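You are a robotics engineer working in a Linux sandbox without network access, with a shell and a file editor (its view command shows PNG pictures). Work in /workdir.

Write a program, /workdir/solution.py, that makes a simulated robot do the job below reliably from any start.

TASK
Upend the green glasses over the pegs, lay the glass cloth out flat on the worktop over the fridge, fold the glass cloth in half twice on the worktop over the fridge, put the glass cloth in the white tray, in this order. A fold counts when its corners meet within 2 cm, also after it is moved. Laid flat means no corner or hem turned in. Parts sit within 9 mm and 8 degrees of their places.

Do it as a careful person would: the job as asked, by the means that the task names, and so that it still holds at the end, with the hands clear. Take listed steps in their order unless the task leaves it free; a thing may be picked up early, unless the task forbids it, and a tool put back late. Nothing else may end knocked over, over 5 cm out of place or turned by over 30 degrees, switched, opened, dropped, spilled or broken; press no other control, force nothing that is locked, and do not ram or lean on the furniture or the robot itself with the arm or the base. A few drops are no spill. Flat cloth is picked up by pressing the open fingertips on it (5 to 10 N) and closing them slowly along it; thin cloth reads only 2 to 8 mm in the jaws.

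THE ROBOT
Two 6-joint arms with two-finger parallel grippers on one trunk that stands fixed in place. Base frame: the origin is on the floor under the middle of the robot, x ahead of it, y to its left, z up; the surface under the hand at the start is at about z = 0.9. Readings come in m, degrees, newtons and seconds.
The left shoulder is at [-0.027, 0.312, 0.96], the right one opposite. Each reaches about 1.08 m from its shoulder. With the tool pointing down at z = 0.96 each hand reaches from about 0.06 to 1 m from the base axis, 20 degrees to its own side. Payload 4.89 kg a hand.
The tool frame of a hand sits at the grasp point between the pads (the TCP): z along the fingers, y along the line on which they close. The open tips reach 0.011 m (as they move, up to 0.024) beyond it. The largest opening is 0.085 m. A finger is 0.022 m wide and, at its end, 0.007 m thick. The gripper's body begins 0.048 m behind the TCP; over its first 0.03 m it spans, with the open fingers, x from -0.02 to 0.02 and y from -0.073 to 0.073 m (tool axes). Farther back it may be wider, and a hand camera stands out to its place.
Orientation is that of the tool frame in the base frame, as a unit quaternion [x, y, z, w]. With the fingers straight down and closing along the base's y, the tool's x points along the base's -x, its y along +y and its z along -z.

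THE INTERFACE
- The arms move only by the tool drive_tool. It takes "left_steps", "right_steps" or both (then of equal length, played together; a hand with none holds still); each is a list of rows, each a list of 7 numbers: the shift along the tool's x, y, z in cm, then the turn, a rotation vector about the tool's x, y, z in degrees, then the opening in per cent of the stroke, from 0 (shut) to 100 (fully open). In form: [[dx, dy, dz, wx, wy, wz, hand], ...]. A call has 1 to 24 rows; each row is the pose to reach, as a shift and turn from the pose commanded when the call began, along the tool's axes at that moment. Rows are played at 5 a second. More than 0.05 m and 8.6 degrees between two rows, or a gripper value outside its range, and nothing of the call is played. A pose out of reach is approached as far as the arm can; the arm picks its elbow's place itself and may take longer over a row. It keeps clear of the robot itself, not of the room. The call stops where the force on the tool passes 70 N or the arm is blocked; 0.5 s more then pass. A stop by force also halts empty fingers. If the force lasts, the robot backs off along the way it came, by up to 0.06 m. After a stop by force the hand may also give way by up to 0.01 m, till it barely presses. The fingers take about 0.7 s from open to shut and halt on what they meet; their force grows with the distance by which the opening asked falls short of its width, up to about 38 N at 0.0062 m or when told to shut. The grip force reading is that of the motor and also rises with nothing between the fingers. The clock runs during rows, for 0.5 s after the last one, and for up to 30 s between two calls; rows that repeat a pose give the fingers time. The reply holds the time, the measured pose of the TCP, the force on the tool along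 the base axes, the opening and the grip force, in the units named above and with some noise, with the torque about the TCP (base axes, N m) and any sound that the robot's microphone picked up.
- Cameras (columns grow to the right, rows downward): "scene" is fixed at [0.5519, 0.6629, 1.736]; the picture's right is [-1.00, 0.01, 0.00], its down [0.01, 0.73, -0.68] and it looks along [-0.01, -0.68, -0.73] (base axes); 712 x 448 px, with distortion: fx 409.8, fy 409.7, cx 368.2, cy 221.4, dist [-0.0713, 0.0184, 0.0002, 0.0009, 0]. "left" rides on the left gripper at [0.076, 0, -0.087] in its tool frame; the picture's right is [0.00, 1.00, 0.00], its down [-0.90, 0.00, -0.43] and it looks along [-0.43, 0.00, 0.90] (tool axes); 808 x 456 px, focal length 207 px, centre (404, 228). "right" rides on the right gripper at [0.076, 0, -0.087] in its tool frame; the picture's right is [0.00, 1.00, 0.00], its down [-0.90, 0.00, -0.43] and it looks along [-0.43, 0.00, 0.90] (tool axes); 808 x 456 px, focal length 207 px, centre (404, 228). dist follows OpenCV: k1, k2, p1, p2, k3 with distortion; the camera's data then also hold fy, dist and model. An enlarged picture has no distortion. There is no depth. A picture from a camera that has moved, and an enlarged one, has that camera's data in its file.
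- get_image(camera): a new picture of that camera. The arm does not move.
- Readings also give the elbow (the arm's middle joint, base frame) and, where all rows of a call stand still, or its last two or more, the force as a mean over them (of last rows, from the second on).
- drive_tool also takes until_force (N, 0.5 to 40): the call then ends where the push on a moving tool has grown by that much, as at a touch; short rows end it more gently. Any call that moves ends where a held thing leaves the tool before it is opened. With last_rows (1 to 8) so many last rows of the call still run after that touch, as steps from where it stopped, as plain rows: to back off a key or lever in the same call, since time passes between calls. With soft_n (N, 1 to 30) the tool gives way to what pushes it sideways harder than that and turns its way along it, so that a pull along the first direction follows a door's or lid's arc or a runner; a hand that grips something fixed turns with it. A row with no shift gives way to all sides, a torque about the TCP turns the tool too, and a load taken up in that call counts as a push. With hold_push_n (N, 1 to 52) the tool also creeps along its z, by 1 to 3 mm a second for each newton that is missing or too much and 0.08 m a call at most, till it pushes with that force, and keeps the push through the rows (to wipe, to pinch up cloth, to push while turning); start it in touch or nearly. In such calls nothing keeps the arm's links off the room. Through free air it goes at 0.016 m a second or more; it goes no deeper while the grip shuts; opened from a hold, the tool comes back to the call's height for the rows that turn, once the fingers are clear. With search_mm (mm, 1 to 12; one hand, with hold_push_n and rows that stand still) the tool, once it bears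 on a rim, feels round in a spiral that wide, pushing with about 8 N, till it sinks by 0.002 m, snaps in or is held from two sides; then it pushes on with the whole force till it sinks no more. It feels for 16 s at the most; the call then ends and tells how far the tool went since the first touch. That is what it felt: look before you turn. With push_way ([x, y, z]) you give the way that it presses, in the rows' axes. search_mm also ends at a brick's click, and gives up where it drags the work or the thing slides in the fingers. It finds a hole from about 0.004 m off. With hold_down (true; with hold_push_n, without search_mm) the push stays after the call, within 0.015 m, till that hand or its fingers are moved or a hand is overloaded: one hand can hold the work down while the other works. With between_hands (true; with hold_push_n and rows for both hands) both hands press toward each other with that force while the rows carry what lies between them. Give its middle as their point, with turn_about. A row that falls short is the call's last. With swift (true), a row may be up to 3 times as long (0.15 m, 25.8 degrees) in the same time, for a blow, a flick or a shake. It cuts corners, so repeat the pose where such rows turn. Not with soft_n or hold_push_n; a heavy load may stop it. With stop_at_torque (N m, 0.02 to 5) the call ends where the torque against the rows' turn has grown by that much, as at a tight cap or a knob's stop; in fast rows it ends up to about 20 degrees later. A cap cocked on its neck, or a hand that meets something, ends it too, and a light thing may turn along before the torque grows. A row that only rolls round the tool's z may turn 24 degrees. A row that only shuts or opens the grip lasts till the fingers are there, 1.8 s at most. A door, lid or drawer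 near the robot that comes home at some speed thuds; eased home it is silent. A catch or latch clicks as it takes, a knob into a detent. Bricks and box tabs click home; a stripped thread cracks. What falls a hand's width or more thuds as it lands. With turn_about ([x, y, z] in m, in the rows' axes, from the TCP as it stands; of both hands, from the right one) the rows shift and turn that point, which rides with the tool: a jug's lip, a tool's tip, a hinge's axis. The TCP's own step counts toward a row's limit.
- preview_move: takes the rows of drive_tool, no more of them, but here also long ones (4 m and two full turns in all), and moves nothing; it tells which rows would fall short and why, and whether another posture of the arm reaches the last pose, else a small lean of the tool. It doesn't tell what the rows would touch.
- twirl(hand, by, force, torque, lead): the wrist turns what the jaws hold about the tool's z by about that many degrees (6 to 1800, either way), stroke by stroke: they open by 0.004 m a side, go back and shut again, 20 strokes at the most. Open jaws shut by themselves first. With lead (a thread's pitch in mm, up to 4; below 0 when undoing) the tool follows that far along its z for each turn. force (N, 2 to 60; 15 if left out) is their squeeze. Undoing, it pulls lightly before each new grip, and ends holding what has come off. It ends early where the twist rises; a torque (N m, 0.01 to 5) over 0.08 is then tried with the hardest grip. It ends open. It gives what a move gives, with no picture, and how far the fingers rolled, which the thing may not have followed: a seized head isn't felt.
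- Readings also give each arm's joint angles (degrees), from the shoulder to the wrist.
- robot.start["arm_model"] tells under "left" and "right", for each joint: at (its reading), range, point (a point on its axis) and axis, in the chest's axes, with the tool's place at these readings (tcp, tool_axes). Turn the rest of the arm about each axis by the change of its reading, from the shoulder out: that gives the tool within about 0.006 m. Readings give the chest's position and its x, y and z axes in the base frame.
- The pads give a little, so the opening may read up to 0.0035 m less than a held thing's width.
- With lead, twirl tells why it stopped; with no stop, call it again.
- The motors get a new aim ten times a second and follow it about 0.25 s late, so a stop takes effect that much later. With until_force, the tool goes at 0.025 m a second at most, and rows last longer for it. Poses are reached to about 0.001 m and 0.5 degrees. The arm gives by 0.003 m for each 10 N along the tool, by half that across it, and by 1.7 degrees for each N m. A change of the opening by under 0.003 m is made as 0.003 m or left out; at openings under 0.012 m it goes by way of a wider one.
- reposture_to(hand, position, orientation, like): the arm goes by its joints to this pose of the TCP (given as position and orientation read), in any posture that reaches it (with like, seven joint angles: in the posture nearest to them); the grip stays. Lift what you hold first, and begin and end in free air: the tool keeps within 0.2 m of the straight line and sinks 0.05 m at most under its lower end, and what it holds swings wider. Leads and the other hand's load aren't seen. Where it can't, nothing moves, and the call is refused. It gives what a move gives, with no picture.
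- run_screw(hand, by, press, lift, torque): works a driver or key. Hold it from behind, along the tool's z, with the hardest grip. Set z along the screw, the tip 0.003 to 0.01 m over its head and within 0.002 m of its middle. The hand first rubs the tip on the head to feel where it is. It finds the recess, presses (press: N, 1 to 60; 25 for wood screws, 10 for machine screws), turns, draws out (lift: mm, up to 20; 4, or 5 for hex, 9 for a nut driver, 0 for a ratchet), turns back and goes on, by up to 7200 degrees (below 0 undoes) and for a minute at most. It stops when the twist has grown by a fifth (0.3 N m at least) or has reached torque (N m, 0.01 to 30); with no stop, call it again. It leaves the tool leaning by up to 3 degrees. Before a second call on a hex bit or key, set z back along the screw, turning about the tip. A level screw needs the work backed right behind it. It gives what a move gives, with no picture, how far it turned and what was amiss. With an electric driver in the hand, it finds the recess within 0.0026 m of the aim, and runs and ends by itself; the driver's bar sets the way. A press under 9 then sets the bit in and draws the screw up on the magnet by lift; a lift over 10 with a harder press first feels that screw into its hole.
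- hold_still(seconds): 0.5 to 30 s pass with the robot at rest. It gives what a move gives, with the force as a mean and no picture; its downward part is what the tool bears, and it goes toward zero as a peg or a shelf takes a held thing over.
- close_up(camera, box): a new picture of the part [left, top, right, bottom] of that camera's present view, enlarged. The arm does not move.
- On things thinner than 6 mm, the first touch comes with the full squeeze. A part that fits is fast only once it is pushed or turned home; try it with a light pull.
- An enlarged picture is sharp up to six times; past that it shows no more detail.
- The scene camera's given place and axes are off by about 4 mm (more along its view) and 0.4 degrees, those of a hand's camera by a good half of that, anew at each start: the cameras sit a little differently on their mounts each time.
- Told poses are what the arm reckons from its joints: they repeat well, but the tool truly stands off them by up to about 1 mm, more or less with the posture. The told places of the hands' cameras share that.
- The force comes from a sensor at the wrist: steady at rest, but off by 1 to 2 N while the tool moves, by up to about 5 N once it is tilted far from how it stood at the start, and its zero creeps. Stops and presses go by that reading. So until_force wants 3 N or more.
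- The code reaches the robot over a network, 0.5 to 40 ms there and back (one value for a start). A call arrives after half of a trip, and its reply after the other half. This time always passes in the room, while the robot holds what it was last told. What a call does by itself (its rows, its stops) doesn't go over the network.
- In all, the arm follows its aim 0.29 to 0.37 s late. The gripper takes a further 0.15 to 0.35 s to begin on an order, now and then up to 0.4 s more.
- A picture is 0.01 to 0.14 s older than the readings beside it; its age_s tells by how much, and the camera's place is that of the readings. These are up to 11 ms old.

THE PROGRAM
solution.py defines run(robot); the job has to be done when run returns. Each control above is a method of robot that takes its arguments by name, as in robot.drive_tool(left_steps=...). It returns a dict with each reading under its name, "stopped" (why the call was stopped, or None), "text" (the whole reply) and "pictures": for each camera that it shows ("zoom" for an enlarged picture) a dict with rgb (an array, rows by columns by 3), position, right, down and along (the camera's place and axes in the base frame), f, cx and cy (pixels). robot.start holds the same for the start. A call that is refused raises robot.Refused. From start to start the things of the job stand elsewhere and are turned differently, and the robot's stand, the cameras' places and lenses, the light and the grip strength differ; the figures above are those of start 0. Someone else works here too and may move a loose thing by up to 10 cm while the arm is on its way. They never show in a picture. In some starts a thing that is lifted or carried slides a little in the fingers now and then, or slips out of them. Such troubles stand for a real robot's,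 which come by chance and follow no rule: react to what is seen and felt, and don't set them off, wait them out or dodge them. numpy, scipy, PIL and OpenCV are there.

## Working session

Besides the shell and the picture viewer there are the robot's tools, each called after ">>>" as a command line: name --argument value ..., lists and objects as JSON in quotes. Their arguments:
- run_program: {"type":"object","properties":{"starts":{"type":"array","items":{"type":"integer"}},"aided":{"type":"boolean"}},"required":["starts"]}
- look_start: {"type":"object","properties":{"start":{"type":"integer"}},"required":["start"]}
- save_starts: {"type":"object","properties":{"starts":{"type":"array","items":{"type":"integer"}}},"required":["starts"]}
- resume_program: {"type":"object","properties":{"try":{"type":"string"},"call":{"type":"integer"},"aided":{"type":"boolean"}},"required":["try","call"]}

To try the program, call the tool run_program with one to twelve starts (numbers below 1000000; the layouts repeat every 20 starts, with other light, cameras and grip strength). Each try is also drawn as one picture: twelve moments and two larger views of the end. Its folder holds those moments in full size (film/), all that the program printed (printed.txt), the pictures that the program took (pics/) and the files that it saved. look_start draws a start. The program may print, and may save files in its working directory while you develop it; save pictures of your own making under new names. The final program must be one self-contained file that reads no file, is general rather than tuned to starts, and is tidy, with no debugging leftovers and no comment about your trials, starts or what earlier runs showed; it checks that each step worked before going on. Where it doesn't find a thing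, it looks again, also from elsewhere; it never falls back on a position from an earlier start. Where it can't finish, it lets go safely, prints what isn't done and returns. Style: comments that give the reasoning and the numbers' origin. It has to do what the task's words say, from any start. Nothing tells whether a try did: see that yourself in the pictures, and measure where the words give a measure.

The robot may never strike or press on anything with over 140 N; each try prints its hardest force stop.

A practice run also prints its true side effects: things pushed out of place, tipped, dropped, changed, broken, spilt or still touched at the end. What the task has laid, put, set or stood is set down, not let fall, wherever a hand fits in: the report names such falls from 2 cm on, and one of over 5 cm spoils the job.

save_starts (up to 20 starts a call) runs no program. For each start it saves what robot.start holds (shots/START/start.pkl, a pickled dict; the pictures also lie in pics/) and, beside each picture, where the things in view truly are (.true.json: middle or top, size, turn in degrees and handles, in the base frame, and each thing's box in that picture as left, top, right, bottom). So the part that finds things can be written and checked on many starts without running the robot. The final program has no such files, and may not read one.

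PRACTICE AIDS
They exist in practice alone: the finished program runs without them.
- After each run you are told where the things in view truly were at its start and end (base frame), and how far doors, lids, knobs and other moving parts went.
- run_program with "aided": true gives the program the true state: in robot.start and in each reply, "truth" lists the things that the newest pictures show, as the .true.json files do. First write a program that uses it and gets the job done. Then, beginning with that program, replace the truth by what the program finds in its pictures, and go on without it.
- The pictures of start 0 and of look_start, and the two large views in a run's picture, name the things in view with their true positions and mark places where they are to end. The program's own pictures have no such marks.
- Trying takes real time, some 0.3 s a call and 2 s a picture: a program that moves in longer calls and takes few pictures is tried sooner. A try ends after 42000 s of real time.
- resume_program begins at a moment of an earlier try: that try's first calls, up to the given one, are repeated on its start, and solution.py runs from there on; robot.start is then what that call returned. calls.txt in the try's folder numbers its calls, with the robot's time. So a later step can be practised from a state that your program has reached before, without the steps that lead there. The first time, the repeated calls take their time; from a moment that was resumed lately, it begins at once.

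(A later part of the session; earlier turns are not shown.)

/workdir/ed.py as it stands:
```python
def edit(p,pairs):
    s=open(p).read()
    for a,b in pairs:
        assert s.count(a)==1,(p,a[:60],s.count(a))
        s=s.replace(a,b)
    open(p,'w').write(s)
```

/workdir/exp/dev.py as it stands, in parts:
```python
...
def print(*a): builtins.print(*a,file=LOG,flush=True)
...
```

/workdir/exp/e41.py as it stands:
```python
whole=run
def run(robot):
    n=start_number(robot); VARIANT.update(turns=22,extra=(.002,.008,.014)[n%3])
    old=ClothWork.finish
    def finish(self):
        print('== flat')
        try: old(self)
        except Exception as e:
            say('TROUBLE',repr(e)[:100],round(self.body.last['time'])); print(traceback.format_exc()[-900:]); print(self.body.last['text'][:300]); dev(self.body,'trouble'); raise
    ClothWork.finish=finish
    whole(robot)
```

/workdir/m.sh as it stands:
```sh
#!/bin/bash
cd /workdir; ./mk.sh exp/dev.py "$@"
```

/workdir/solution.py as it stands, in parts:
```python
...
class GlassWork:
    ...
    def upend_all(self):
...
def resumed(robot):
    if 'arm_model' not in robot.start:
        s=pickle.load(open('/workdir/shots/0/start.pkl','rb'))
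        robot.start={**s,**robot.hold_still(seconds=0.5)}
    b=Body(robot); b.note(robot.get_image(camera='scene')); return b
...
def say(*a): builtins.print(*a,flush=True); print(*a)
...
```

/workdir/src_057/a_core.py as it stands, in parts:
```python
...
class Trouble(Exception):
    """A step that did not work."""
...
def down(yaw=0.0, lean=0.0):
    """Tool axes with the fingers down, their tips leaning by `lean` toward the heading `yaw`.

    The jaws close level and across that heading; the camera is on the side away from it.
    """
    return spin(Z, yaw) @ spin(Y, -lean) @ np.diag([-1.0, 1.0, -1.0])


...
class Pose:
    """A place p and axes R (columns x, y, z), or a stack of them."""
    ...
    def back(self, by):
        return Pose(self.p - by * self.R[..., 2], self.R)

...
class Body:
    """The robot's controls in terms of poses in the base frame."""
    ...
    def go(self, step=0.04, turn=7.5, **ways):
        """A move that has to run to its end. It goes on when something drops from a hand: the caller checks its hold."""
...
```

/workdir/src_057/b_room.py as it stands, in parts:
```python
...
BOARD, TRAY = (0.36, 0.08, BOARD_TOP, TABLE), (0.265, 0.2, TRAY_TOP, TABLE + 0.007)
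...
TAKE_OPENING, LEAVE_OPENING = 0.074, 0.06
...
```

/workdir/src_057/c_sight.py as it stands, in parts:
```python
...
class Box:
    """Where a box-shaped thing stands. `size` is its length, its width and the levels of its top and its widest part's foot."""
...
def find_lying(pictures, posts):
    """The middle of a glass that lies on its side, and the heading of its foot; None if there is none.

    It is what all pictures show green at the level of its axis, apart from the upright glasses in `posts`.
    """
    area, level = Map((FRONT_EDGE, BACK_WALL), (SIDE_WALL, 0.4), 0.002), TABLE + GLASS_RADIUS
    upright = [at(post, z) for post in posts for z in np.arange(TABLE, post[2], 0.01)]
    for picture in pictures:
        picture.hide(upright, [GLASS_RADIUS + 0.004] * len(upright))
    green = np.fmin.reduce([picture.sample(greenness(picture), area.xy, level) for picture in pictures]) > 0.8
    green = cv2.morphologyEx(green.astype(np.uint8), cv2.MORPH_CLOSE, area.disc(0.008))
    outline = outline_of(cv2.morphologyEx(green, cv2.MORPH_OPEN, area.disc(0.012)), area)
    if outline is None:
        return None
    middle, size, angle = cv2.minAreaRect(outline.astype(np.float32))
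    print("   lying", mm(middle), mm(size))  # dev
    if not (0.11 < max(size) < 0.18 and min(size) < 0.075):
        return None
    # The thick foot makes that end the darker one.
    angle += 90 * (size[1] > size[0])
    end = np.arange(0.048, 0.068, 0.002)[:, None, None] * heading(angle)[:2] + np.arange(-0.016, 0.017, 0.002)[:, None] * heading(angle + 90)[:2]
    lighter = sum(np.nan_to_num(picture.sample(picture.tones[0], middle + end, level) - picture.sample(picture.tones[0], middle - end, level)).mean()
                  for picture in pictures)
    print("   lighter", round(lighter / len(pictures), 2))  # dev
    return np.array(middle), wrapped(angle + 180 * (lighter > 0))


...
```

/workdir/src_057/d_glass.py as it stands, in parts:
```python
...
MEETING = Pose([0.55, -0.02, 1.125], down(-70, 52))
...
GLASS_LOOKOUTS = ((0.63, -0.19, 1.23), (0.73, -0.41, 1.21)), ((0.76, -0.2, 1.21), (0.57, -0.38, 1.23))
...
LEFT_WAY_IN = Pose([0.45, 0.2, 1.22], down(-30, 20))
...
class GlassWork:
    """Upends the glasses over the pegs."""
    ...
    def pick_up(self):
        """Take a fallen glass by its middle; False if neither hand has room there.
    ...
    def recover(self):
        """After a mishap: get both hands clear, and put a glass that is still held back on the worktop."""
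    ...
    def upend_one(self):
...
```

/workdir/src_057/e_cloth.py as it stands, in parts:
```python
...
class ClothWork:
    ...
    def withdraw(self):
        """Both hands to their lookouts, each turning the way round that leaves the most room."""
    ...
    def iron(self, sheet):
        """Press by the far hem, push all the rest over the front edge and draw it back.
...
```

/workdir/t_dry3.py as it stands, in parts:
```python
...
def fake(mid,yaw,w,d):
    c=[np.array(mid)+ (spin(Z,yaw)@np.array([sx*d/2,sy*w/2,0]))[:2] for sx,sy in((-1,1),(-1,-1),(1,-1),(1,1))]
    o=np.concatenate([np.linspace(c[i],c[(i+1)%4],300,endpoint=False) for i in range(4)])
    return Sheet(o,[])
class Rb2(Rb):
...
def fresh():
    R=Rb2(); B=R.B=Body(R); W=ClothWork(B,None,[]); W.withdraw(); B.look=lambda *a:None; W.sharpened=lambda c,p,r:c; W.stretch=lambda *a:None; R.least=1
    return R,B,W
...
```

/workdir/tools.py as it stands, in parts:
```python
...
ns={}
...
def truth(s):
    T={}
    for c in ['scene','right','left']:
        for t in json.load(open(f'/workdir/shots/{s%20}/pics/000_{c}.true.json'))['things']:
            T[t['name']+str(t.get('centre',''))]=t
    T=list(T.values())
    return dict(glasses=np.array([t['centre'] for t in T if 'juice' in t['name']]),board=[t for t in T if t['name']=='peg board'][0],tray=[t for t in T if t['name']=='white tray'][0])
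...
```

```bash
cd /workdir && cat t_dry5.py && cat t_y2.py && cat ed.py && ls runs | tail -30
```

```text
from t_dry4 import *
print('--- lookouts')
R,B,W=mk()
for sh in ((0.1, -0.1, 0), (-0.08, -0.16, -0.03)):
    ways={s:[LOOKOUTS[s].shifted(sh)] for s in SIDES}; print(round(B.room(ways,0,[(.766,-.146,1.056)]),3)); B.go(**ways)
W.withdraw(); B.go(left=[Pose([0.45, 0.2, 1.22], down(-30, 20)), MEETING.back(0.12)])
for L in GLASS_LOOKOUTS:
    for l in L:
        w={'right':[Pose(l,down())]}; print(l,round(B.room(w,0.074,[]),3)); B.go(**w)
print('draw in'); R,B,W=mk(); W.draw_in(fake((.5,.06),0,.155,.435)); print(R.least); W.withdraw(); W.draw_in(fake((.4,-.06),0,.155,.22)); print(R.least)
from t_dry3 import *
import tools
ns['say']=print
ns['find_overhang']=lambda p,c,s,l:(c,0.0); ns['find_tray']=lambda p,k=None:k
def mk():
    R,B,W=fresh(); W.curls_up=lambda s:False; W.lies_in_tray=lambda:True; W.reversals=2; B.look_at=lambda *a:None; B.width=lambda s:max(.004,B.last[s+'_width']); W.tray=Box(TRAY,.47,-.485,0); R.hold_still=lambda seconds:{}; return R,B,W
def F(*a):
    S=fake(*a); S.red_line=lambda x:x; return S
for sl in (.001,-.001):
  R,B,W=mk(); W.slant=sl
  flat=F((.51,.06),0,.435,.305); flat.is_flat=lambda:True; flat.slant=lambda:0
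  for S in (flat,F((.45,.02),0,.435,.155),F((.54,.08),0,.155,.435),F((.47,.06),0,.155,.218)):
    W.withdraw(); R.least=1; print(W.layers,W.step(S),round(R.least,3),W.short_end)
# clearance of the strip's corners to the board
for y in (.06,.08,.1):
  g=[]
  for s in range(20):
    b=tools.truth(s)['board']; bx=Box(BOARD,*b['centre'][:2],b['turn'] if 'turn' in b else b['yaw'])
    least=1
    for t in np.linspace(0,1,30):
        c=np.array([.45,.02])*(1-t)+np.array([.543,y])*t
        for e in ((.08,-.222),(-.08,-.222)):
            p=c+(spin(Z,90*t)@at(e,0))[:2]; d=np.abs((p-bx.middle)@bx.axes.T)-np.array(BOARD[:2])/2; least=min(least,norm(np.maximum(d,0)))
    g.append(round(least*1000))
  print(y,sorted(g)[:6])
def edit(p,pairs):
    s=open(p).read()
    for a,b in pairs:
        assert s.count(a)==1,(p,a[:60],s.count(a))
        s=s.replace(a,b)
    open(p,'w').write(s)
054_start78
054_start79
054_start80
054_start81
054_start82
054_start83
055_start84
055_start85
055_start86
055_start87
055_start88
055_start89
055_start90
055_start91
055_start96
055_start97
055_start98
055_start99
056_start100
056_start101
056_start102
056_start103
056_start104
056_start105
056_start106
056_start107
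056_start108
056_start109
056_start110
056_start111
```

```bash
cd /workdir && cat t_dry3.py t_dry4.py | head -120; cat tools.py; cat runs/055_start88/calls.txt | head -30
```

```text
from t_dry2 import *
def fake(mid,yaw,w,d):
    c=[np.array(mid)+ (spin(Z,yaw)@np.array([sx*d/2,sy*w/2,0]))[:2] for sx,sy in((-1,1),(-1,-1),(1,-1),(1,1))]
    o=np.concatenate([np.linspace(c[i],c[(i+1)%4],300,endpoint=False) for i in range(4)])
    return Sheet(o,[])
class Rb2(Rb):
    least=1
    def drive_tool(s,**k):
        out=Rb.drive_tool(s,**k)
        J={side:np.radians(out.get(side+'_joint angles',s.B.last[side+'_joint angles']))[s.B.arms[side].used][None] for side in SIDES}
        (l,lr),(r,rr)=[s.B.arms[side].balls(J[side],.085) for side in SIDES]
        g=(np.linalg.norm(l[0][:,None]-r[0][None],axis=-1)-lr[:,None]-rr[None]).min(); s.least=min(s.least,g)
        return out
def fresh():
    R=Rb2(); B=R.B=Body(R); W=ClothWork(B,None,[]); W.withdraw(); B.look=lambda *a:None; W.sharpened=lambda c,p,r:c; W.stretch=lambda *a:None; R.least=1
    return R,B,W
if __name__=='__main__':
  for name,f in [('iron',lambda W:W.iron(fake((.46,.07),8,.44,.29))),('turn1',lambda W:W.turn(fake((.51,.06),0,.44,.32),-90,.1)),('turn2',lambda W:W.turn(fake((.53,.1),3,.32,.44),-90,.1)),('turn3',lambda W:W.turn(fake((.53,.1),-30,.32,.44),-90,.1)),('turn4',lambda W:W.turn(fake((.53,.1),30,.32,.44),-90,.1))]:
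    R,B,W=fresh(); print(name); f(W); W.withdraw(); print('  least',round(R.least,3))
  for s in (32,35):
    n,a,b=surveys(42,s)[1]; S=sheet(a,b,s%20); R,B,W=fresh()
    print(s,W.spread(W.neighbours(S),PLEAT)); W.withdraw(); print(R.least)
from t_dry3 import *
import tools
ns['say']=print
ns['find_overhang']=lambda p,c,s,l:(c,0.0); ns['find_tray']=lambda p,k=None:k
def mk():
    R,B,W=fresh(); W.curls_up=lambda s:False; W.lies_in_tray=lambda:True; W.reversals=2; B.look_at=lambda *a:None; B.width=lambda s:max(.004,B.last[s+'_width']); W.tray=Box(TRAY,.47,-.485,0); R.hold_still=lambda seconds:{}; return R,B,W
R,B,W=mk()
flat=fake((.51,.06),0,.435,.305); flat.is_flat=lambda:True
sl=fake((.51,.06),0,.435,.305); sl.is_flat=lambda:True; sl.ends[3].p=sl.ends[3].p+(0,.02)
for S in (fake((.5,.06),4,.43,.25),sl,flat,fake((.45,.02),0,.435,.155),fake((.54,.06),0,.155,.435),fake((.47,.06),0,.155,.218),fake((.37,-.03),0,.155,.13),fake((.45,-.03),0,.155,.218)):
    W.withdraw(); print(W.layers,S.overhangs,W.step(S),round(R.least,3))
# mishaps at several stations
for layers,S in ((1,flat),(2,fake((.54,.06),0,.155,.435)),(4,fake((.45,-.03),0,.155,.218))):
  for k in range(1,7):
    for keep in ('left','right'):
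        R,B,W=mk(); W.layers=layers; W.facing=True; n=[0]
        def chk():
            n[0]+=1
            if n[0]==k: raise Trouble('x')
        W.check_hold=chk; W.holds=lambda s:s==keep
        try: W.step(S)
        except Trouble:
            R.least=1; print('mishap',layers,k,keep,end=' '); W.put_down(); W.withdraw(); print(round(R.least,3))
import json,glob,pickle,sys,cv2,numpy as np
ns={}
for f in sorted(glob.glob('/workdir/src/*.py')): exec(compile(open(f).read(),f,'exec'),ns)
globals().update({k:v for k,v in ns.items() if not k.startswith('__')})
def load(f):
    f=f.replace('.png','').replace('.json','')
    d=json.load(open(f+'.json')); d['rgb']=cv2.imread(f+'.png')[:,:,::-1]
    return Picture(d)
def draw(im,pic,pts,col=(0,255,255),k=1,closed=True):
    px=(pic.pixels(pts)+0.5)*k-0.5
    cv2.polylines(im,[np.round(px*16).astype(np.int32)],closed,col,1,cv2.LINE_AA,4)
def ring(c,r,n=40):
    a=np.linspace(0,2*np.pi,n,endpoint=False); return np.array(c)+r*np.c_[np.cos(a),np.sin(a),0*a]
def big(pic,k=2):
    return cv2.resize(pic.rgb[:,:,::-1],None,fx=k,fy=k,interpolation=cv2.INTER_CUBIC)
def truth(s):
    T={}
    for c in ['scene','right','left']:
        for t in json.load(open(f'/workdir/shots/{s%20}/pics/000_{c}.true.json'))['things']:
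            T[t['name']+str(t.get('centre',''))]=t
    T=list(T.values())
    return dict(glasses=np.array([t['centre'] for t in T if 'juice' in t['name']]),board=[t for t in T if t['name']=='peg board'][0],tray=[t for t in T if t['name']=='white tray'][0])
def plan(pic,x0,x1,y0,y1,k=2000,z=0.901):
    """rectified top view: image right=+y, down=+x"""
    yy,xx=np.meshgrid(np.arange(y0,y1,1/k),np.arange(x0,x1,1/k))
    m=pic.pixels(np.stack([xx,yy,0*xx+z],-1)).astype(np.float32)
    return cv2.remap(pic.rgb[:,:,::-1],m[...,0],m[...,1],cv2.INTER_CUBIC)
def pics(run,kind=''):
    return [f for f in sorted(glob.glob(f'/workdir/runs/{run:03d}_*/pics/*{kind}*.png'),key=lambda f:int(f.split('/')[-1].split('_')[0]))]
1 3.3 s drive_tool
2 5.6 s drive_tool
3 5.6 s close_up
4 7.8 s drive_tool
5 7.8 s close_up
6 10.8 s drive_tool
7 10.9 s get_image
8 12.3 s drive_tool
9 12.3 s get_image
10 15.9 s drive_tool
11 17.8 s drive_tool
12 19.3 s drive_tool
13 21.2 s drive_tool
14 22.2 s hold_still
15 24.0 s drive_tool
16 25.1 s drive_tool
17 26.4 s drive_tool
18 31.8 s drive_tool
19 32.7 s drive_tool
20 34.1 s drive_tool
21 34.1 s close_up
22 36.4 s drive_tool
23 36.4 s close_up
24 38.9 s drive_tool
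25 38.9 s close_up
26 41.2 s drive_tool
27 41.2 s close_up
28 44.8 s drive_tool
29 44.8 s get_image
30 46.3 s drive_tool
```

```bash
cd /workdir && cat t_dry2.py; cat t_dry.py | head -60; cat t_y7.py
```

```text
# offline: run the cloth motions on a fake robot that follows every row
from t_v import *
st=pickle.load(open('shots/0/start.pkl','rb'))
ns['mm']=lambda p:np.round(np.array(list(p))*1000); ns['dev']=lambda *a,**k:None; ns['dev_sheet']=lambda *a:None
class Rb:
    start=st; Refused=KeyError
    def __init__(s): s.B=None
    def preview_move(s,**k): return {'text':'every row is in reach'}
    def drive_tool(s,**k):
        out={'stopped':None}
        for side in SIDES:
            rows=k.get(side+'_steps')
            if not rows: continue
            assert len(rows)<=24; prev=np.zeros(7); A=s.B.aim[side]; q=s.B.joints(side)[None]
            for r in map(np.array,rows):
                d=norm(r[:3]-prev[:3]); t=np.degrees((Rotation.from_rotvec(np.radians(prev[3:6])).inv()*Rotation.from_rotvec(np.radians(r[3:6]))).magnitude())
                if d>5 or t>8.6: print('   ROW',side,round(d,1),round(t,1))
                prev=r; P=A@Pose(r[:3]/100,Rotation.from_rotvec(np.radians(r[3:6])).as_matrix()); q,ok=s.B.arms[side].solve(stack([P]),q)
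            if not ok[0]: print('   unsound',side,P.p.round(2),np.degrees(q).round())
            J=np.array(s.B.last[side+'_joint angles']); J[s.B.arms[side].used]=np.degrees(q[0])
            out.update({side+'_position':P.p,side+'_orientation':Rotation.from_matrix(P.R).as_quat(),side+'_width':max(.002,r[6]/100*STROKE),side+'_joint angles':J,side+'_contact_force':[0,0,9]})
        return out
if __name__=='__main__':
  for s in (32,35):
    n,a,b=surveys(42,s)[1]; S=sheet(a,b,s%20); R=Rb(); B=R.B=Body(R); W=ClothWork(B,None,[]); W.withdraw(); B.look=lambda *a:None; W.sharpened=lambda c,p,r:c
    W.stretch=lambda *a:None
    print(s,W.spread(W.neighbours(S),PLEAT)); W.withdraw()
# offline: does the planning code run on recorded heaps?
from t_v import *
import builtins,time
st=pickle.load(open('shots/0/start.pkl','rb'))
class Rb:
    start=st; Refused=KeyError
    def preview_move(s,**k): return {'text':'every row is in reach'}
class Stop(Exception): pass
def halt(*a,**k): raise Stop()
ns['mm']=lambda p:np.round(np.array(p)*1000)
for s,i in ((4,1),(5,3),(5,4),(6,4),(6,5),(7,5),(8,4),(11,3)):
    n,a,b=surveys(39,s)[i]; S=sheet(a,b,s); B=Body(Rb())
    for side in SIDES:
        q=B.arms[side].trace([stack([LOOKOUTS[side]])],B.joints(side),0)[1][0]; J=np.array(B.last[side+'_joint angles']); J[B.arms[side].used]=np.degrees(q); B.last={**B.last,side+'_joint angles':J}; B.aim[side]=LOOKOUTS[side]
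    W=ClothWork(B,None,[]); B.go=lambda **k:None; W.slide=lambda S:print('slide')
    def pinch(c,y,g): print('  pinch',{k:ns['mm'](v.p) for k,v in c.items()},g); raise Stop()
    W.pinch=pinch; t=time.time(); print(s,n,len(S.spurs()),len(W.neighbours(S)),len(W.far_ends(S)),end='')
    try:
        if not (W.spread(W.neighbours(S),PLEAT) or W.spread(W.far_ends(S),BUNCH)): W.draw_out(S)
    except Stop: pass
    print('   t',round(time.time()-t,1))
for side in SIDES:
    for yaw in (-150,-60,30,120): print(side,yaw,round(B.room(W.trail(side,yaw),.0,[]),3),end='; ')
from tools import *
ns['mm']=lambda p:str(np.round(np.array(p)*1000)); ns['print']=print
B=Box(BOARD,.875,-.254,-71.2); P=lambda js:[(*B.peg(j),1.056) for j in js]
d='runs/055_start88/pics/'
print(find_lying([load(d+f'{n:03d}_zoom') for n in (201,203,205,207)],P([4,3,2,0])))
print(find_lying([load(d+f'{n:03d}_zoom') for n in (160,162,165,167)],P([4,3,2])+[(.663,-.531,1.04)]))
print(find_lying([load(d+f'{n:03d}_zoom') for n in (27,29,32,34)],[(.663,-.531,1.04),(.697,-.438,1.04),(.729,-.259,1.04),(.724,-.355,1.04)]))
for n in (201,203,205,207): print(find_lying([load(d+f'{n:03d}_zoom')],P([4,3,2,0])))
print('none:',find_lying([load(d+f'{n:03d}_zoom') for n in (4,6)],[(.663,-.531,1.04),(.697,-.438,1.04),(.729,-.259,1.04),(.724,-.355,1.04)]))
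```

```bash
cd /workdir && python - <<'E'
from ed import edit
edit('src/c_sight.py',[("if not (0.11 < max(size) < 0.18 and min(size) < 0.075):","if not (0.11 < max(size) < 0.21 and min(size) < 0.08):")])
E
cat > t_z1.py <<'E'
# dry run of the fallen-glass motions
from t_dry3 import *
import tools
ns['say']=print; ns['dev_glass']=lambda *a:None
def mkg(s=8):
    R=Rb2(); B=R.B=Body(R); G=GlassWork(B); R.hold_still=lambda seconds:{}
    b=tools.truth(s)['board']; G.board=Box(BOARD,*b['centre'][:2],b['turn'] if 'turn' in b else b['yaw'])
    B.look=lambda *a:None; G.holds=lambda s:True; G.put=lambda peg:print('put',peg)
    B.opening['left']=TAKE_OPENING; B.go(left=[LEFT_WAY_IN,MEETING.back(.12)]); B.go(right=Pose(GLASS_LOOKOUTS[1][1],down())); R.least=1
    return R,B,G
if __name__=='__main__':
  for xy in ((.73,-.083),(.52,.1),(.6,-.25),(.68,-.42),(.45,-.1),(.7,.15)):
    for foot in (-115,-60,20,100,170):
        R,B,G=mkg(); G.filled=[4,3,2,0]; G.lying=(np.array(xy),foot); ns['find_lying']=lambda p,q:G.lying
        try: r=G.pick_up()
        except Trouble as t: r=t
        print(xy,foot,r,round(R.least,3))
E
python t_z1.py 2>&1 | tail -90
```

```text
   picks up with right [ 600. -250.] 170
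(0.6, -0.25) 170 True 0.137
   picks up with right [ 680. -420.] -115
(0.68, -0.42) -115 True 0.137
   picks up with right [ 680. -420.] -60
(0.68, -0.42) -60 True 0.137
   picks up with right [ 680. -420.] 20
(0.68, -0.42) 20 True 0.137
   picks up with right [ 680. -420.] 100
(0.68, -0.42) 100 True 0.137
   picks up with right [ 680. -420.] 170
(0.68, -0.42) 170 True 0.137
   picks up with left [ 450. -100.] -115
   ROW left 0.0 15.0
   ROW left 0.0 15.0
   ROW left 0.0 15.0
   ROW left 0.0 15.0
   ROW left 0.0 15.0
   ROW left 0.0 15.0
   ROW left 0.0 15.0
   ROW left 0.0 15.0
   ROW left 0.0 15.0
   ROW left 0.0 15.0
   ROW left 0.0 15.0
   ROW left 0.0 15.0
put 1
(0.45, -0.1) -115 True 0.008
   picks up with left [ 450. -100.] -60
put 1
(0.45, -0.1) -60 True 0.02
   picks up with left [ 450. -100.] 20
put 1
(0.45, -0.1) 20 True 0.02
   picks up with left [ 450. -100.] 100
put 1
(0.45, -0.1) 100 True 0.02
   picks up with left [ 450. -100.] 170
   ROW left 0.0 15.0
   ROW left 0.0 15.0
   ROW left 0.0 15.0
   ROW left 0.0 15.0
   ROW left 0.0 15.0
   ROW left 0.0 15.0
   ROW left 0.0 15.0
   ROW left 0.0 15.0
   ROW left 0.0 15.0
   ROW left 0.0 15.0
   ROW left 0.0 15.0
   ROW left 0.0 15.0
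put 1
(0.45, -0.1) 170 True 0.008
   picks up with left [700. 150.] -115
   ROW left 0.0 15.0
   ROW left 0.0 15.0
   ROW left 0.0 15.0
   ROW left 0.0 15.0
   ROW left 0.0 15.0
   ROW left 0.0 15.0
   ROW left 0.0 15.0
   ROW left 0.0 15.0
   ROW left 0.0 15.0
   ROW left 0.0 15.0
   ROW left 0.0 15.0
   ROW left 0.0 15.0
put 1
(0.7, 0.15) -115 True 0.008
   picks up with left [700. 150.] -60
put 1
(0.7, 0.15) -60 True 0.02
   picks up with left [700. 150.] 20
put 1
(0.7, 0.15) 20 True 0.02
   picks up with left [700. 150.] 100
put 1
(0.7, 0.15) 100 True 0.02
   picks up with left [700. 150.] 170
   ROW left 0.0 15.0
   ROW left 0.0 15.0
   ROW left 0.0 15.0
   ROW left 0.0 15.0
   ROW left 0.0 15.0
   ROW left 0.0 15.0
   ROW left 0.0 15.0
   ROW left 0.0 15.0
   ROW left 0.0 15.0
   ROW left 0.0 15.0
   ROW left 0.0 15.0
   ROW left 0.0 15.0
put 1
(0.7, 0.15) 170 True 0.008
```

```bash
cd /workdir && python t_z1.py 2>&1 | grep -v 'ROW left 0.0 15' | grep -v '^put\|picks up' | head -60
cat > t_z2.py <<'E'
from t_z1 import *
print('--- recover')
import builtins
for k in range(1,7):
  for keep in ((),('left',),('right',),('left','right')):
    R,B,G=mkg(); G.standing=[np.array([.66,-.45])]; G.filled=[]; ns['find_rim']=lambda p,xy:xy; n=[0]
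    def chk(side):
        n[0]+=1
        if n[0]==k: raise Trouble('x')
    G.check_hold=chk
    try: G.upend_one()
    except Trouble:
        G.holds=lambda s:s in keep; G.check_hold=lambda s:None; G.set_down=lambda *a:True; R.least=1
        try: G.recover(); B.go(right=Pose(GLASS_LOOKOUTS[0][0],down())); print(k,keep,round(R.least,3))
        except Trouble as t: print(k,keep,t)
print('--- iron lengthwise')
for mid,yaw in (((.53,.1),0),((.55,.1),10),((.5,.08),-10)):
    R,B,W=fresh(); W.iron(fake(mid,yaw,.3,.43)); W.withdraw(); print(R.least)
E
python t_z2.py 2>&1 | grep -v 'ROW left 0.0 15'
```

```text
(0.73, -0.083) -115 True 0.137
(0.73, -0.083) -60 True 0.137
(0.73, -0.083) 20 True 0.137
(0.73, -0.083) 100 True 0.137
(0.73, -0.083) 170 True 0.137
(0.52, 0.1) -115 True 0.008
(0.52, 0.1) -60 True 0.02
(0.52, 0.1) 20 True 0.02
(0.52, 0.1) 100 True 0.02
(0.52, 0.1) 170 True 0.008
(0.6, -0.25) -115 True 0.137
(0.6, -0.25) -60 True 0.137
(0.6, -0.25) 20 True 0.137
(0.6, -0.25) 100 True 0.137
(0.6, -0.25) 170 True 0.137
(0.68, -0.42) -115 True 0.137
(0.68, -0.42) -60 True 0.137
(0.68, -0.42) 20 True 0.137
(0.68, -0.42) 100 True 0.137
(0.68, -0.42) 170 True 0.137
(0.45, -0.1) -115 True 0.008
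(0.45, -0.1) -60 True 0.02
(0.45, -0.1) 20 True 0.02
(0.45, -0.1) 100 True 0.02
(0.45, -0.1) 170 True 0.008
(0.7, 0.15) -115 True 0.008
(0.7, 0.15) -60 True 0.02
(0.7, 0.15) 20 True 0.02
(0.7, 0.15) 100 True 0.02
(0.7, 0.15) 170 True 0.008
--- recover
glass [ 660. -450.] 0.03 -40.0 15.0 peg 2 [ 0.11153839  0.         15.        ]
1 () 0.206
glass [ 660. -450.] 0.03 -40.0 15.0 peg 2 [ 0.11153839  0.         15.        ]
1 ('left',) 0.206
glass [ 660. -450.] 0.03 -40.0 15.0 peg 2 [ 0.11153839  0.         15.        ]
1 ('right',) 0.132
glass [ 660. -450.] 0.03 -40.0 15.0 peg 2 [ 0.11153839  0.         15.        ]
1 ('left', 'right') 0.132
glass [ 660. -450.] 0.03 -40.0 15.0 peg 2 [ 0.11153839  0.         15.        ]
2 () 0.132
glass [ 660. -450.] 0.03 -40.0 15.0 peg 2 [ 0.11153839  0.         15.        ]
2 ('left',) 0.132
glass [ 660. -450.] 0.03 -40.0 15.0 peg 2 [ 0.11153839  0.         15.        ]
2 ('right',) 0.127
glass [ 660. -450.] 0.03 -40.0 15.0 peg 2 [ 0.11153839  0.         15.        ]
2 ('left', 'right') 0.127
glass [ 660. -450.] 0.03 -40.0 15.0 peg 2 [ 0.11153839  0.         15.        ]
3 () 0.014
glass [ 660. -450.] 0.03 -40.0 15.0 peg 2 [ 0.11153839  0.         15.        ]
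3 ('left',) 0.014
glass [ 660. -450.] 0.03 -40.0 15.0 peg 2 [ 0.11153839  0.         15.        ]
3 ('right',) 0.021
glass [ 660. -450.] 0.03 -40.0 15.0 peg 2 [ 0.11153839  0.         15.        ]
3 ('left', 'right') 0.021
glass [ 660. -450.] 0.03 -40.0 15.0 peg 2 [ 0.11153839  0.         15.        ]
4 () 0.045
glass [ 660. -450.] 0.03 -40.0 15.0 peg 2 [ 0.11153839  0.         15.        ]
4 ('left',) 0.045
glass [ 660. -450.] 0.03 -40.0 15.0 peg 2 [ 0.11153839  0.         15.        ]
4 ('right',) 0.045
glass [ 660. -450.] 0.03 -40.0 15.0 peg 2 [ 0.11153839  0.         15.        ]
4 ('left', 'right') 0.045
glass [ 660. -450.] 0.03 -40.0 15.0 peg 2 [ 0.11153839  0.         15.        ]
5 () 0.002
glass [ 660. -450.] 0.03 -40.0 15.0 peg 2 [ 0.11153839  0.         15.        ]
5 ('left',) 0.002
glass [ 660. -450.] 0.03 -40.0 15.0 peg 2 [ 0.11153839  0.         15.        ]
5 ('right',) 0.004
glass [ 660. -450.] 0.03 -40.0 15.0 peg 2 [ 0.11153839  0.         15.        ]
5 ('left', 'right') 0.004
glass [ 660. -450.] 0.03 -40.0 15.0 peg 2 [ 0.11153839  0.         15.        ]
put 2
glass [ 660. -450.] 0.03 -40.0 15.0 peg 2 [ 0.11153839  0.         15.        ]
put 2
glass [ 660. -450.] 0.03 -40.0 15.0 peg 2 [ 0.11153839  0.         15.        ]
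put 2
glass [ 660. -450.] 0.03 -40.0 15.0 peg 2 [ 0.11153839  0.         15.        ]
put 2
--- iron lengthwise
0.056000461867746945
0.056000510139748966
0.05600038281140336
```

```bash
cd /workdir && cat > exp/e42.py <<'E'
def run(robot):
    b=resumed(robot); G=GlassWork(b); G.count=5
    try:
        G.recover(); G.upend_all(); say('done',G.filled)
    except Exception as e:
        say('TROUBLE',repr(e)[:100],round(b.last['time'])); print(traceback.format_exc()[-900:]); print(b.last['text'][:300])
E
./m.sh exp/e42.py; cat mk.sh; ls runs/055_start88; python -m pyflakes solution.py
```

```text
#!/bin/bash
# mk.sh [experiment]: joins the parts (and an experiment's run) into solution.py
cd /workdir; cat src/*.py $@ > solution.py; python3 -m py_compile solution.py
calls.txt
film
film.png
log.txt
pics
printed.txt
solution.py
truth.jsonl
python3.13: No module named pyflakes
```

>>> resume_program --try "055_start88" --call 14 --aided true

```text
start 88: the program ran to its end; ended at 531 s after 255 calls; force stops 0; side effects: none; picture: runs/057_start88/film.png
truly, at the start (base frame, m): peg board middle [0.878, -0.253, 0.947], turned -71.0 degrees; green juice glass middle [0.691, -0.169, 0.97], turned -112.0 degrees; green juice glass middle [0.734, -0.26, 0.97], turned -104.0 degrees; green juice glass middle [0.724, -0.355, 0.97], turned -76.0 degrees; green juice glass middle [0.701, -0.437, 0.97], turned -95.0 degrees; green juice glass middle [0.667, -0.529, 0.97], turned -84.0 degrees; glass cloth middle [0.473, -0.271, 0.916], its own corners [[0.364, -0.347, 0.901], [0.594, -0.361, 0.903], [0.588, -0.199, 0.901], [0.357, -0.215, 0.901]], 28% lying open; worktop over the fridge top [0.57, 0.06, 0.9], turned -90.0 degrees; cloth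 tray top [0.484, -0.485, 0.904], turned 3.0 degrees; white tray middle [0.484, -0.485, 0.915], turned 3.0 degrees
truly, at the end (base frame, m): peg board middle [0.878, -0.253, 0.947], turned -71.0 degrees; green juice glass middle [0.852, -0.188, 0.986], turned 86.0 degrees; green juice glass middle [0.899, -0.321, 0.986], turned -136.0 degrees; green juice glass middle [0.92, -0.387, 0.986], turned -72.0 degrees; green juice glass middle [0.877, -0.255, 0.986], turned 166.0 degrees; green juice glass middle [0.83, -0.122, 0.986], turned 134.0 degrees; glass cloth middle [0.473, -0.271, 0.916], its own corners [[0.364, -0.347, 0.901], [0.594, -0.361, 0.903], [0.588, -0.199, 0.901], [0.357, -0.215, 0.901]], 28% lying open; worktop over the fridge top [0.57, 0.06, 0.9], turned -90.0 degrees; cloth tray top [0.484, -0.485, 0.904], turned 3.0 degrees; white tray middle [0.484, -0.485, 0.915], turned 3.0 degrees; teaspoon middle [0.65, 0.415, 0.907], turned -4.0 degrees; kitchen scale tare button middle [0.864, 0.205, 0.919], slid to -0.0 (shut 0.0, open 0.002)
truly, parts that move: fridge wall switch turns from 0 (shut) to 14 (open) degrees: -0 at the start, -0 to -0 on the way, -0 at the end; kitchen scale tare button slides from 0 (shut) to 2 (open) mm: -0 at the start, -0 to -0 on the way, -0 at the end
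   picks up with right (728,-78) -115
   picks up with left (508,91) 160
glass: the glass does not go over its peg
done [4, 3, 2, 1, 0]
```

```bash
cd /workdir && cat runs/057_start88/log.txt | cut -c1-170 | sed -n 1,200p | grep -n -A70 'picks up with right' | head -120
```

```text
9:   picks up with right (728,-78) -115
10-   lying (727,-88) (164,49)
11-   lighter 0.1
12-62 astride w 74 64 (-4,6,86) tilt 90
13-94 survey w 74 0
14-96 survey w 74 0
15-   seen (875,-254) -71.1 (663,-531) (696,-438) (729,-259) (720,-354) []
16-99 survey w 74 0
17-101 survey w 74 0
18-   seen (875,-254) -71.1 (663,-531) (696,-438) (729,-261) (720,-354) []
19-   lying (508,91) (56,155)
20-   lighter -0.01
21-   picks up with left (508,91) 160
22-   lying (525,84) (49,165)
23-   lighter -0.01
24-112 astride w 64 74 (-217,-111,249) tilt 0
25-132 rolled w 46 74 (-12,0,4) tilt 38
26-146 hub w 74 47 (17,-0,63) tilt 0
27-148 over peg w 74 47 (16,-0,64) tilt 0
28-   seat 92 [ 1.3 -0.1  1.5] True
29-156 hub w 74 47 (16,0,63) tilt 0
30-158 over peg w 74 47 (17,1,64) tilt 0
31-   seat 92 [ 1.  -0.6  0.4] True
32-167 hub w 74 47 (16,0,64) tilt 0
33-169 over peg w 74 47 (17,1,63) tilt 0
34-   seat 91 [ 0.6 -0.1  1.1] True
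35-177 hub w 74 46 (17,-0,64) tilt 1
36-180 over peg w 74 46 (18,1,64) tilt 1
37-   seat 92 [ 0.6 -0.5  0.9] True
38-glass: the glass does not go over its peg
39-   seat 18 [ 0.3 -0.3  1.3] True
40-211 survey w 74 0
41-213 survey w 74 0
42-   seen (875,-254) -71.1 (663,-531) (545,-149) (729,-258) (697,-438) (720,-354) []
43-glass (720,-354) 0.031 40.0 0.0 peg 4 [ 0.038  0.    25.   ]
44-216 hover w 74 75 (-3,-3,229) tilt 0
45-218 hover w 74 75 (-5,-0,120) tilt 0
46-242 rolled w 45 74 (-1,-0,0) tilt 141
47-255 hub w 74 46 (23,0,50) tilt 180
48-259 over peg w 74 46 (23,-0,50) tilt 180
49-   seat 2 [ 0.8 -0.9  0.3] True
50-272 survey w 74 0
51-275 survey w 74 0
52-   seen (875,-254) -71.1 (663,-531) (696,-438) (545,-149) (729,-259) [4]
53-glass (729,-259) 0.087 0.0 0.0 peg 3 [  0.033 -60.     35.   ]
54-278 hover w 74 75 (-5,-0,229) tilt 0
55-279 hover w 74 75 (-6,2,120) tilt 0
56-303 rolled w 45 74 (-0,0,1) tilt 142
57-317 hub w 75 45 (32,0,46) tilt 179
58-320 over peg w 75 45 (32,1,46) tilt 178
59-   seat 4 [ 0.4 -1.4  1.6] True
60-335 survey w 75 0
61-337 survey w 75 0
62-   seen (875,-254) -71.1 (663,-531) (697,-438) (545,-149) [4, 3]
63-glass (697,-438) 0.031 -50.0 15.0 peg 2 [  0.027 -60.     35.   ]
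64-340 hover w 75 74 (57,4,223) tilt 0
65-341 hover w 75 74 (25,1,119) tilt 0
66-364 rolled w 45 74 (7,-0,-1) tilt 141
67-378 hub w 75 46 (26,0,40) tilt 179
68-381 over peg w 75 46 (27,0,40) tilt 179
69-   seat -3 [ 1.  -1.   1.8] True
70-397 survey w 75 0
71-399 survey w 75 0
72-   seen (875,-254) -71.1 (663,-531) (546,-150) [4, 3, 2]
73-glass (546,-150) 0.124 0.0 0.0 peg 1 [  0.027 -50.     25.   ]
74-402 hover w 75 74 (-6,1,229) tilt 0
75-403 hover w 75 74 (-7,1,120) tilt 0
76-427 rolled w 45 74 (-1,0,-1) tilt 142
77-441 hub w 75 46 (24,-0,50) tilt 179
78-444 over peg w 75 46 (25,0,52) tilt 180
79-   seat 5 [ 0.5 -0.8  1. ] True
```

View /workdir/runs/057_start88/film.png

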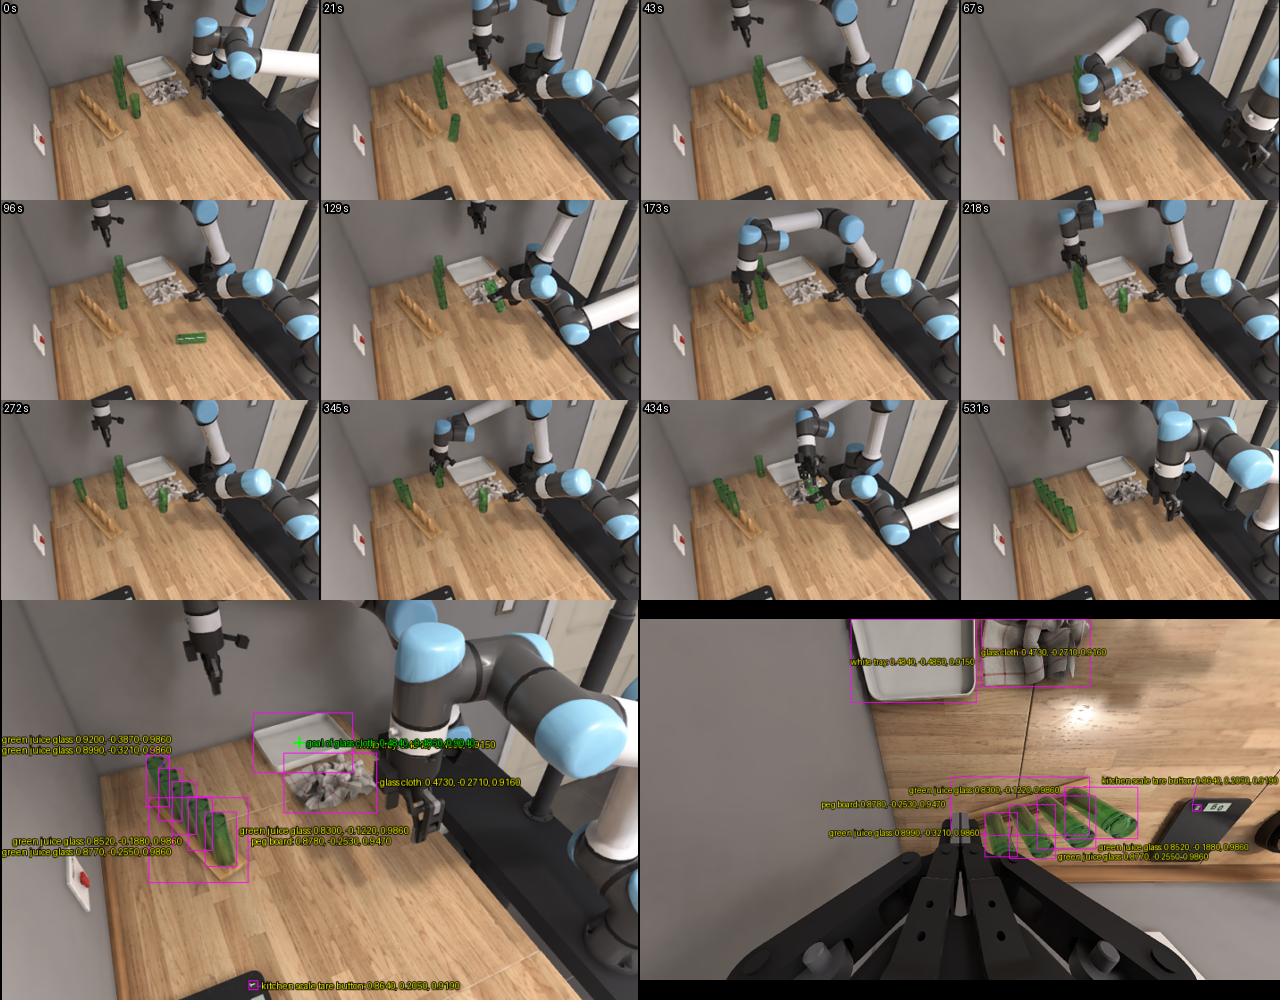

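```bash
cd /workdir
sed -i 's/VARIANT.update(turns=22,extra=(.002,.008,.014)\[n%3\])/VARIANT.update(turns=30)/' exp/e41.py && cat exp/e41.py | head -4 && ./m.sh exp/e41.py
```

```text
whole=run
def run(robot):
    n=start_number(robot); VARIANT.update(turns=30)
    old=ClothWork.finish
```

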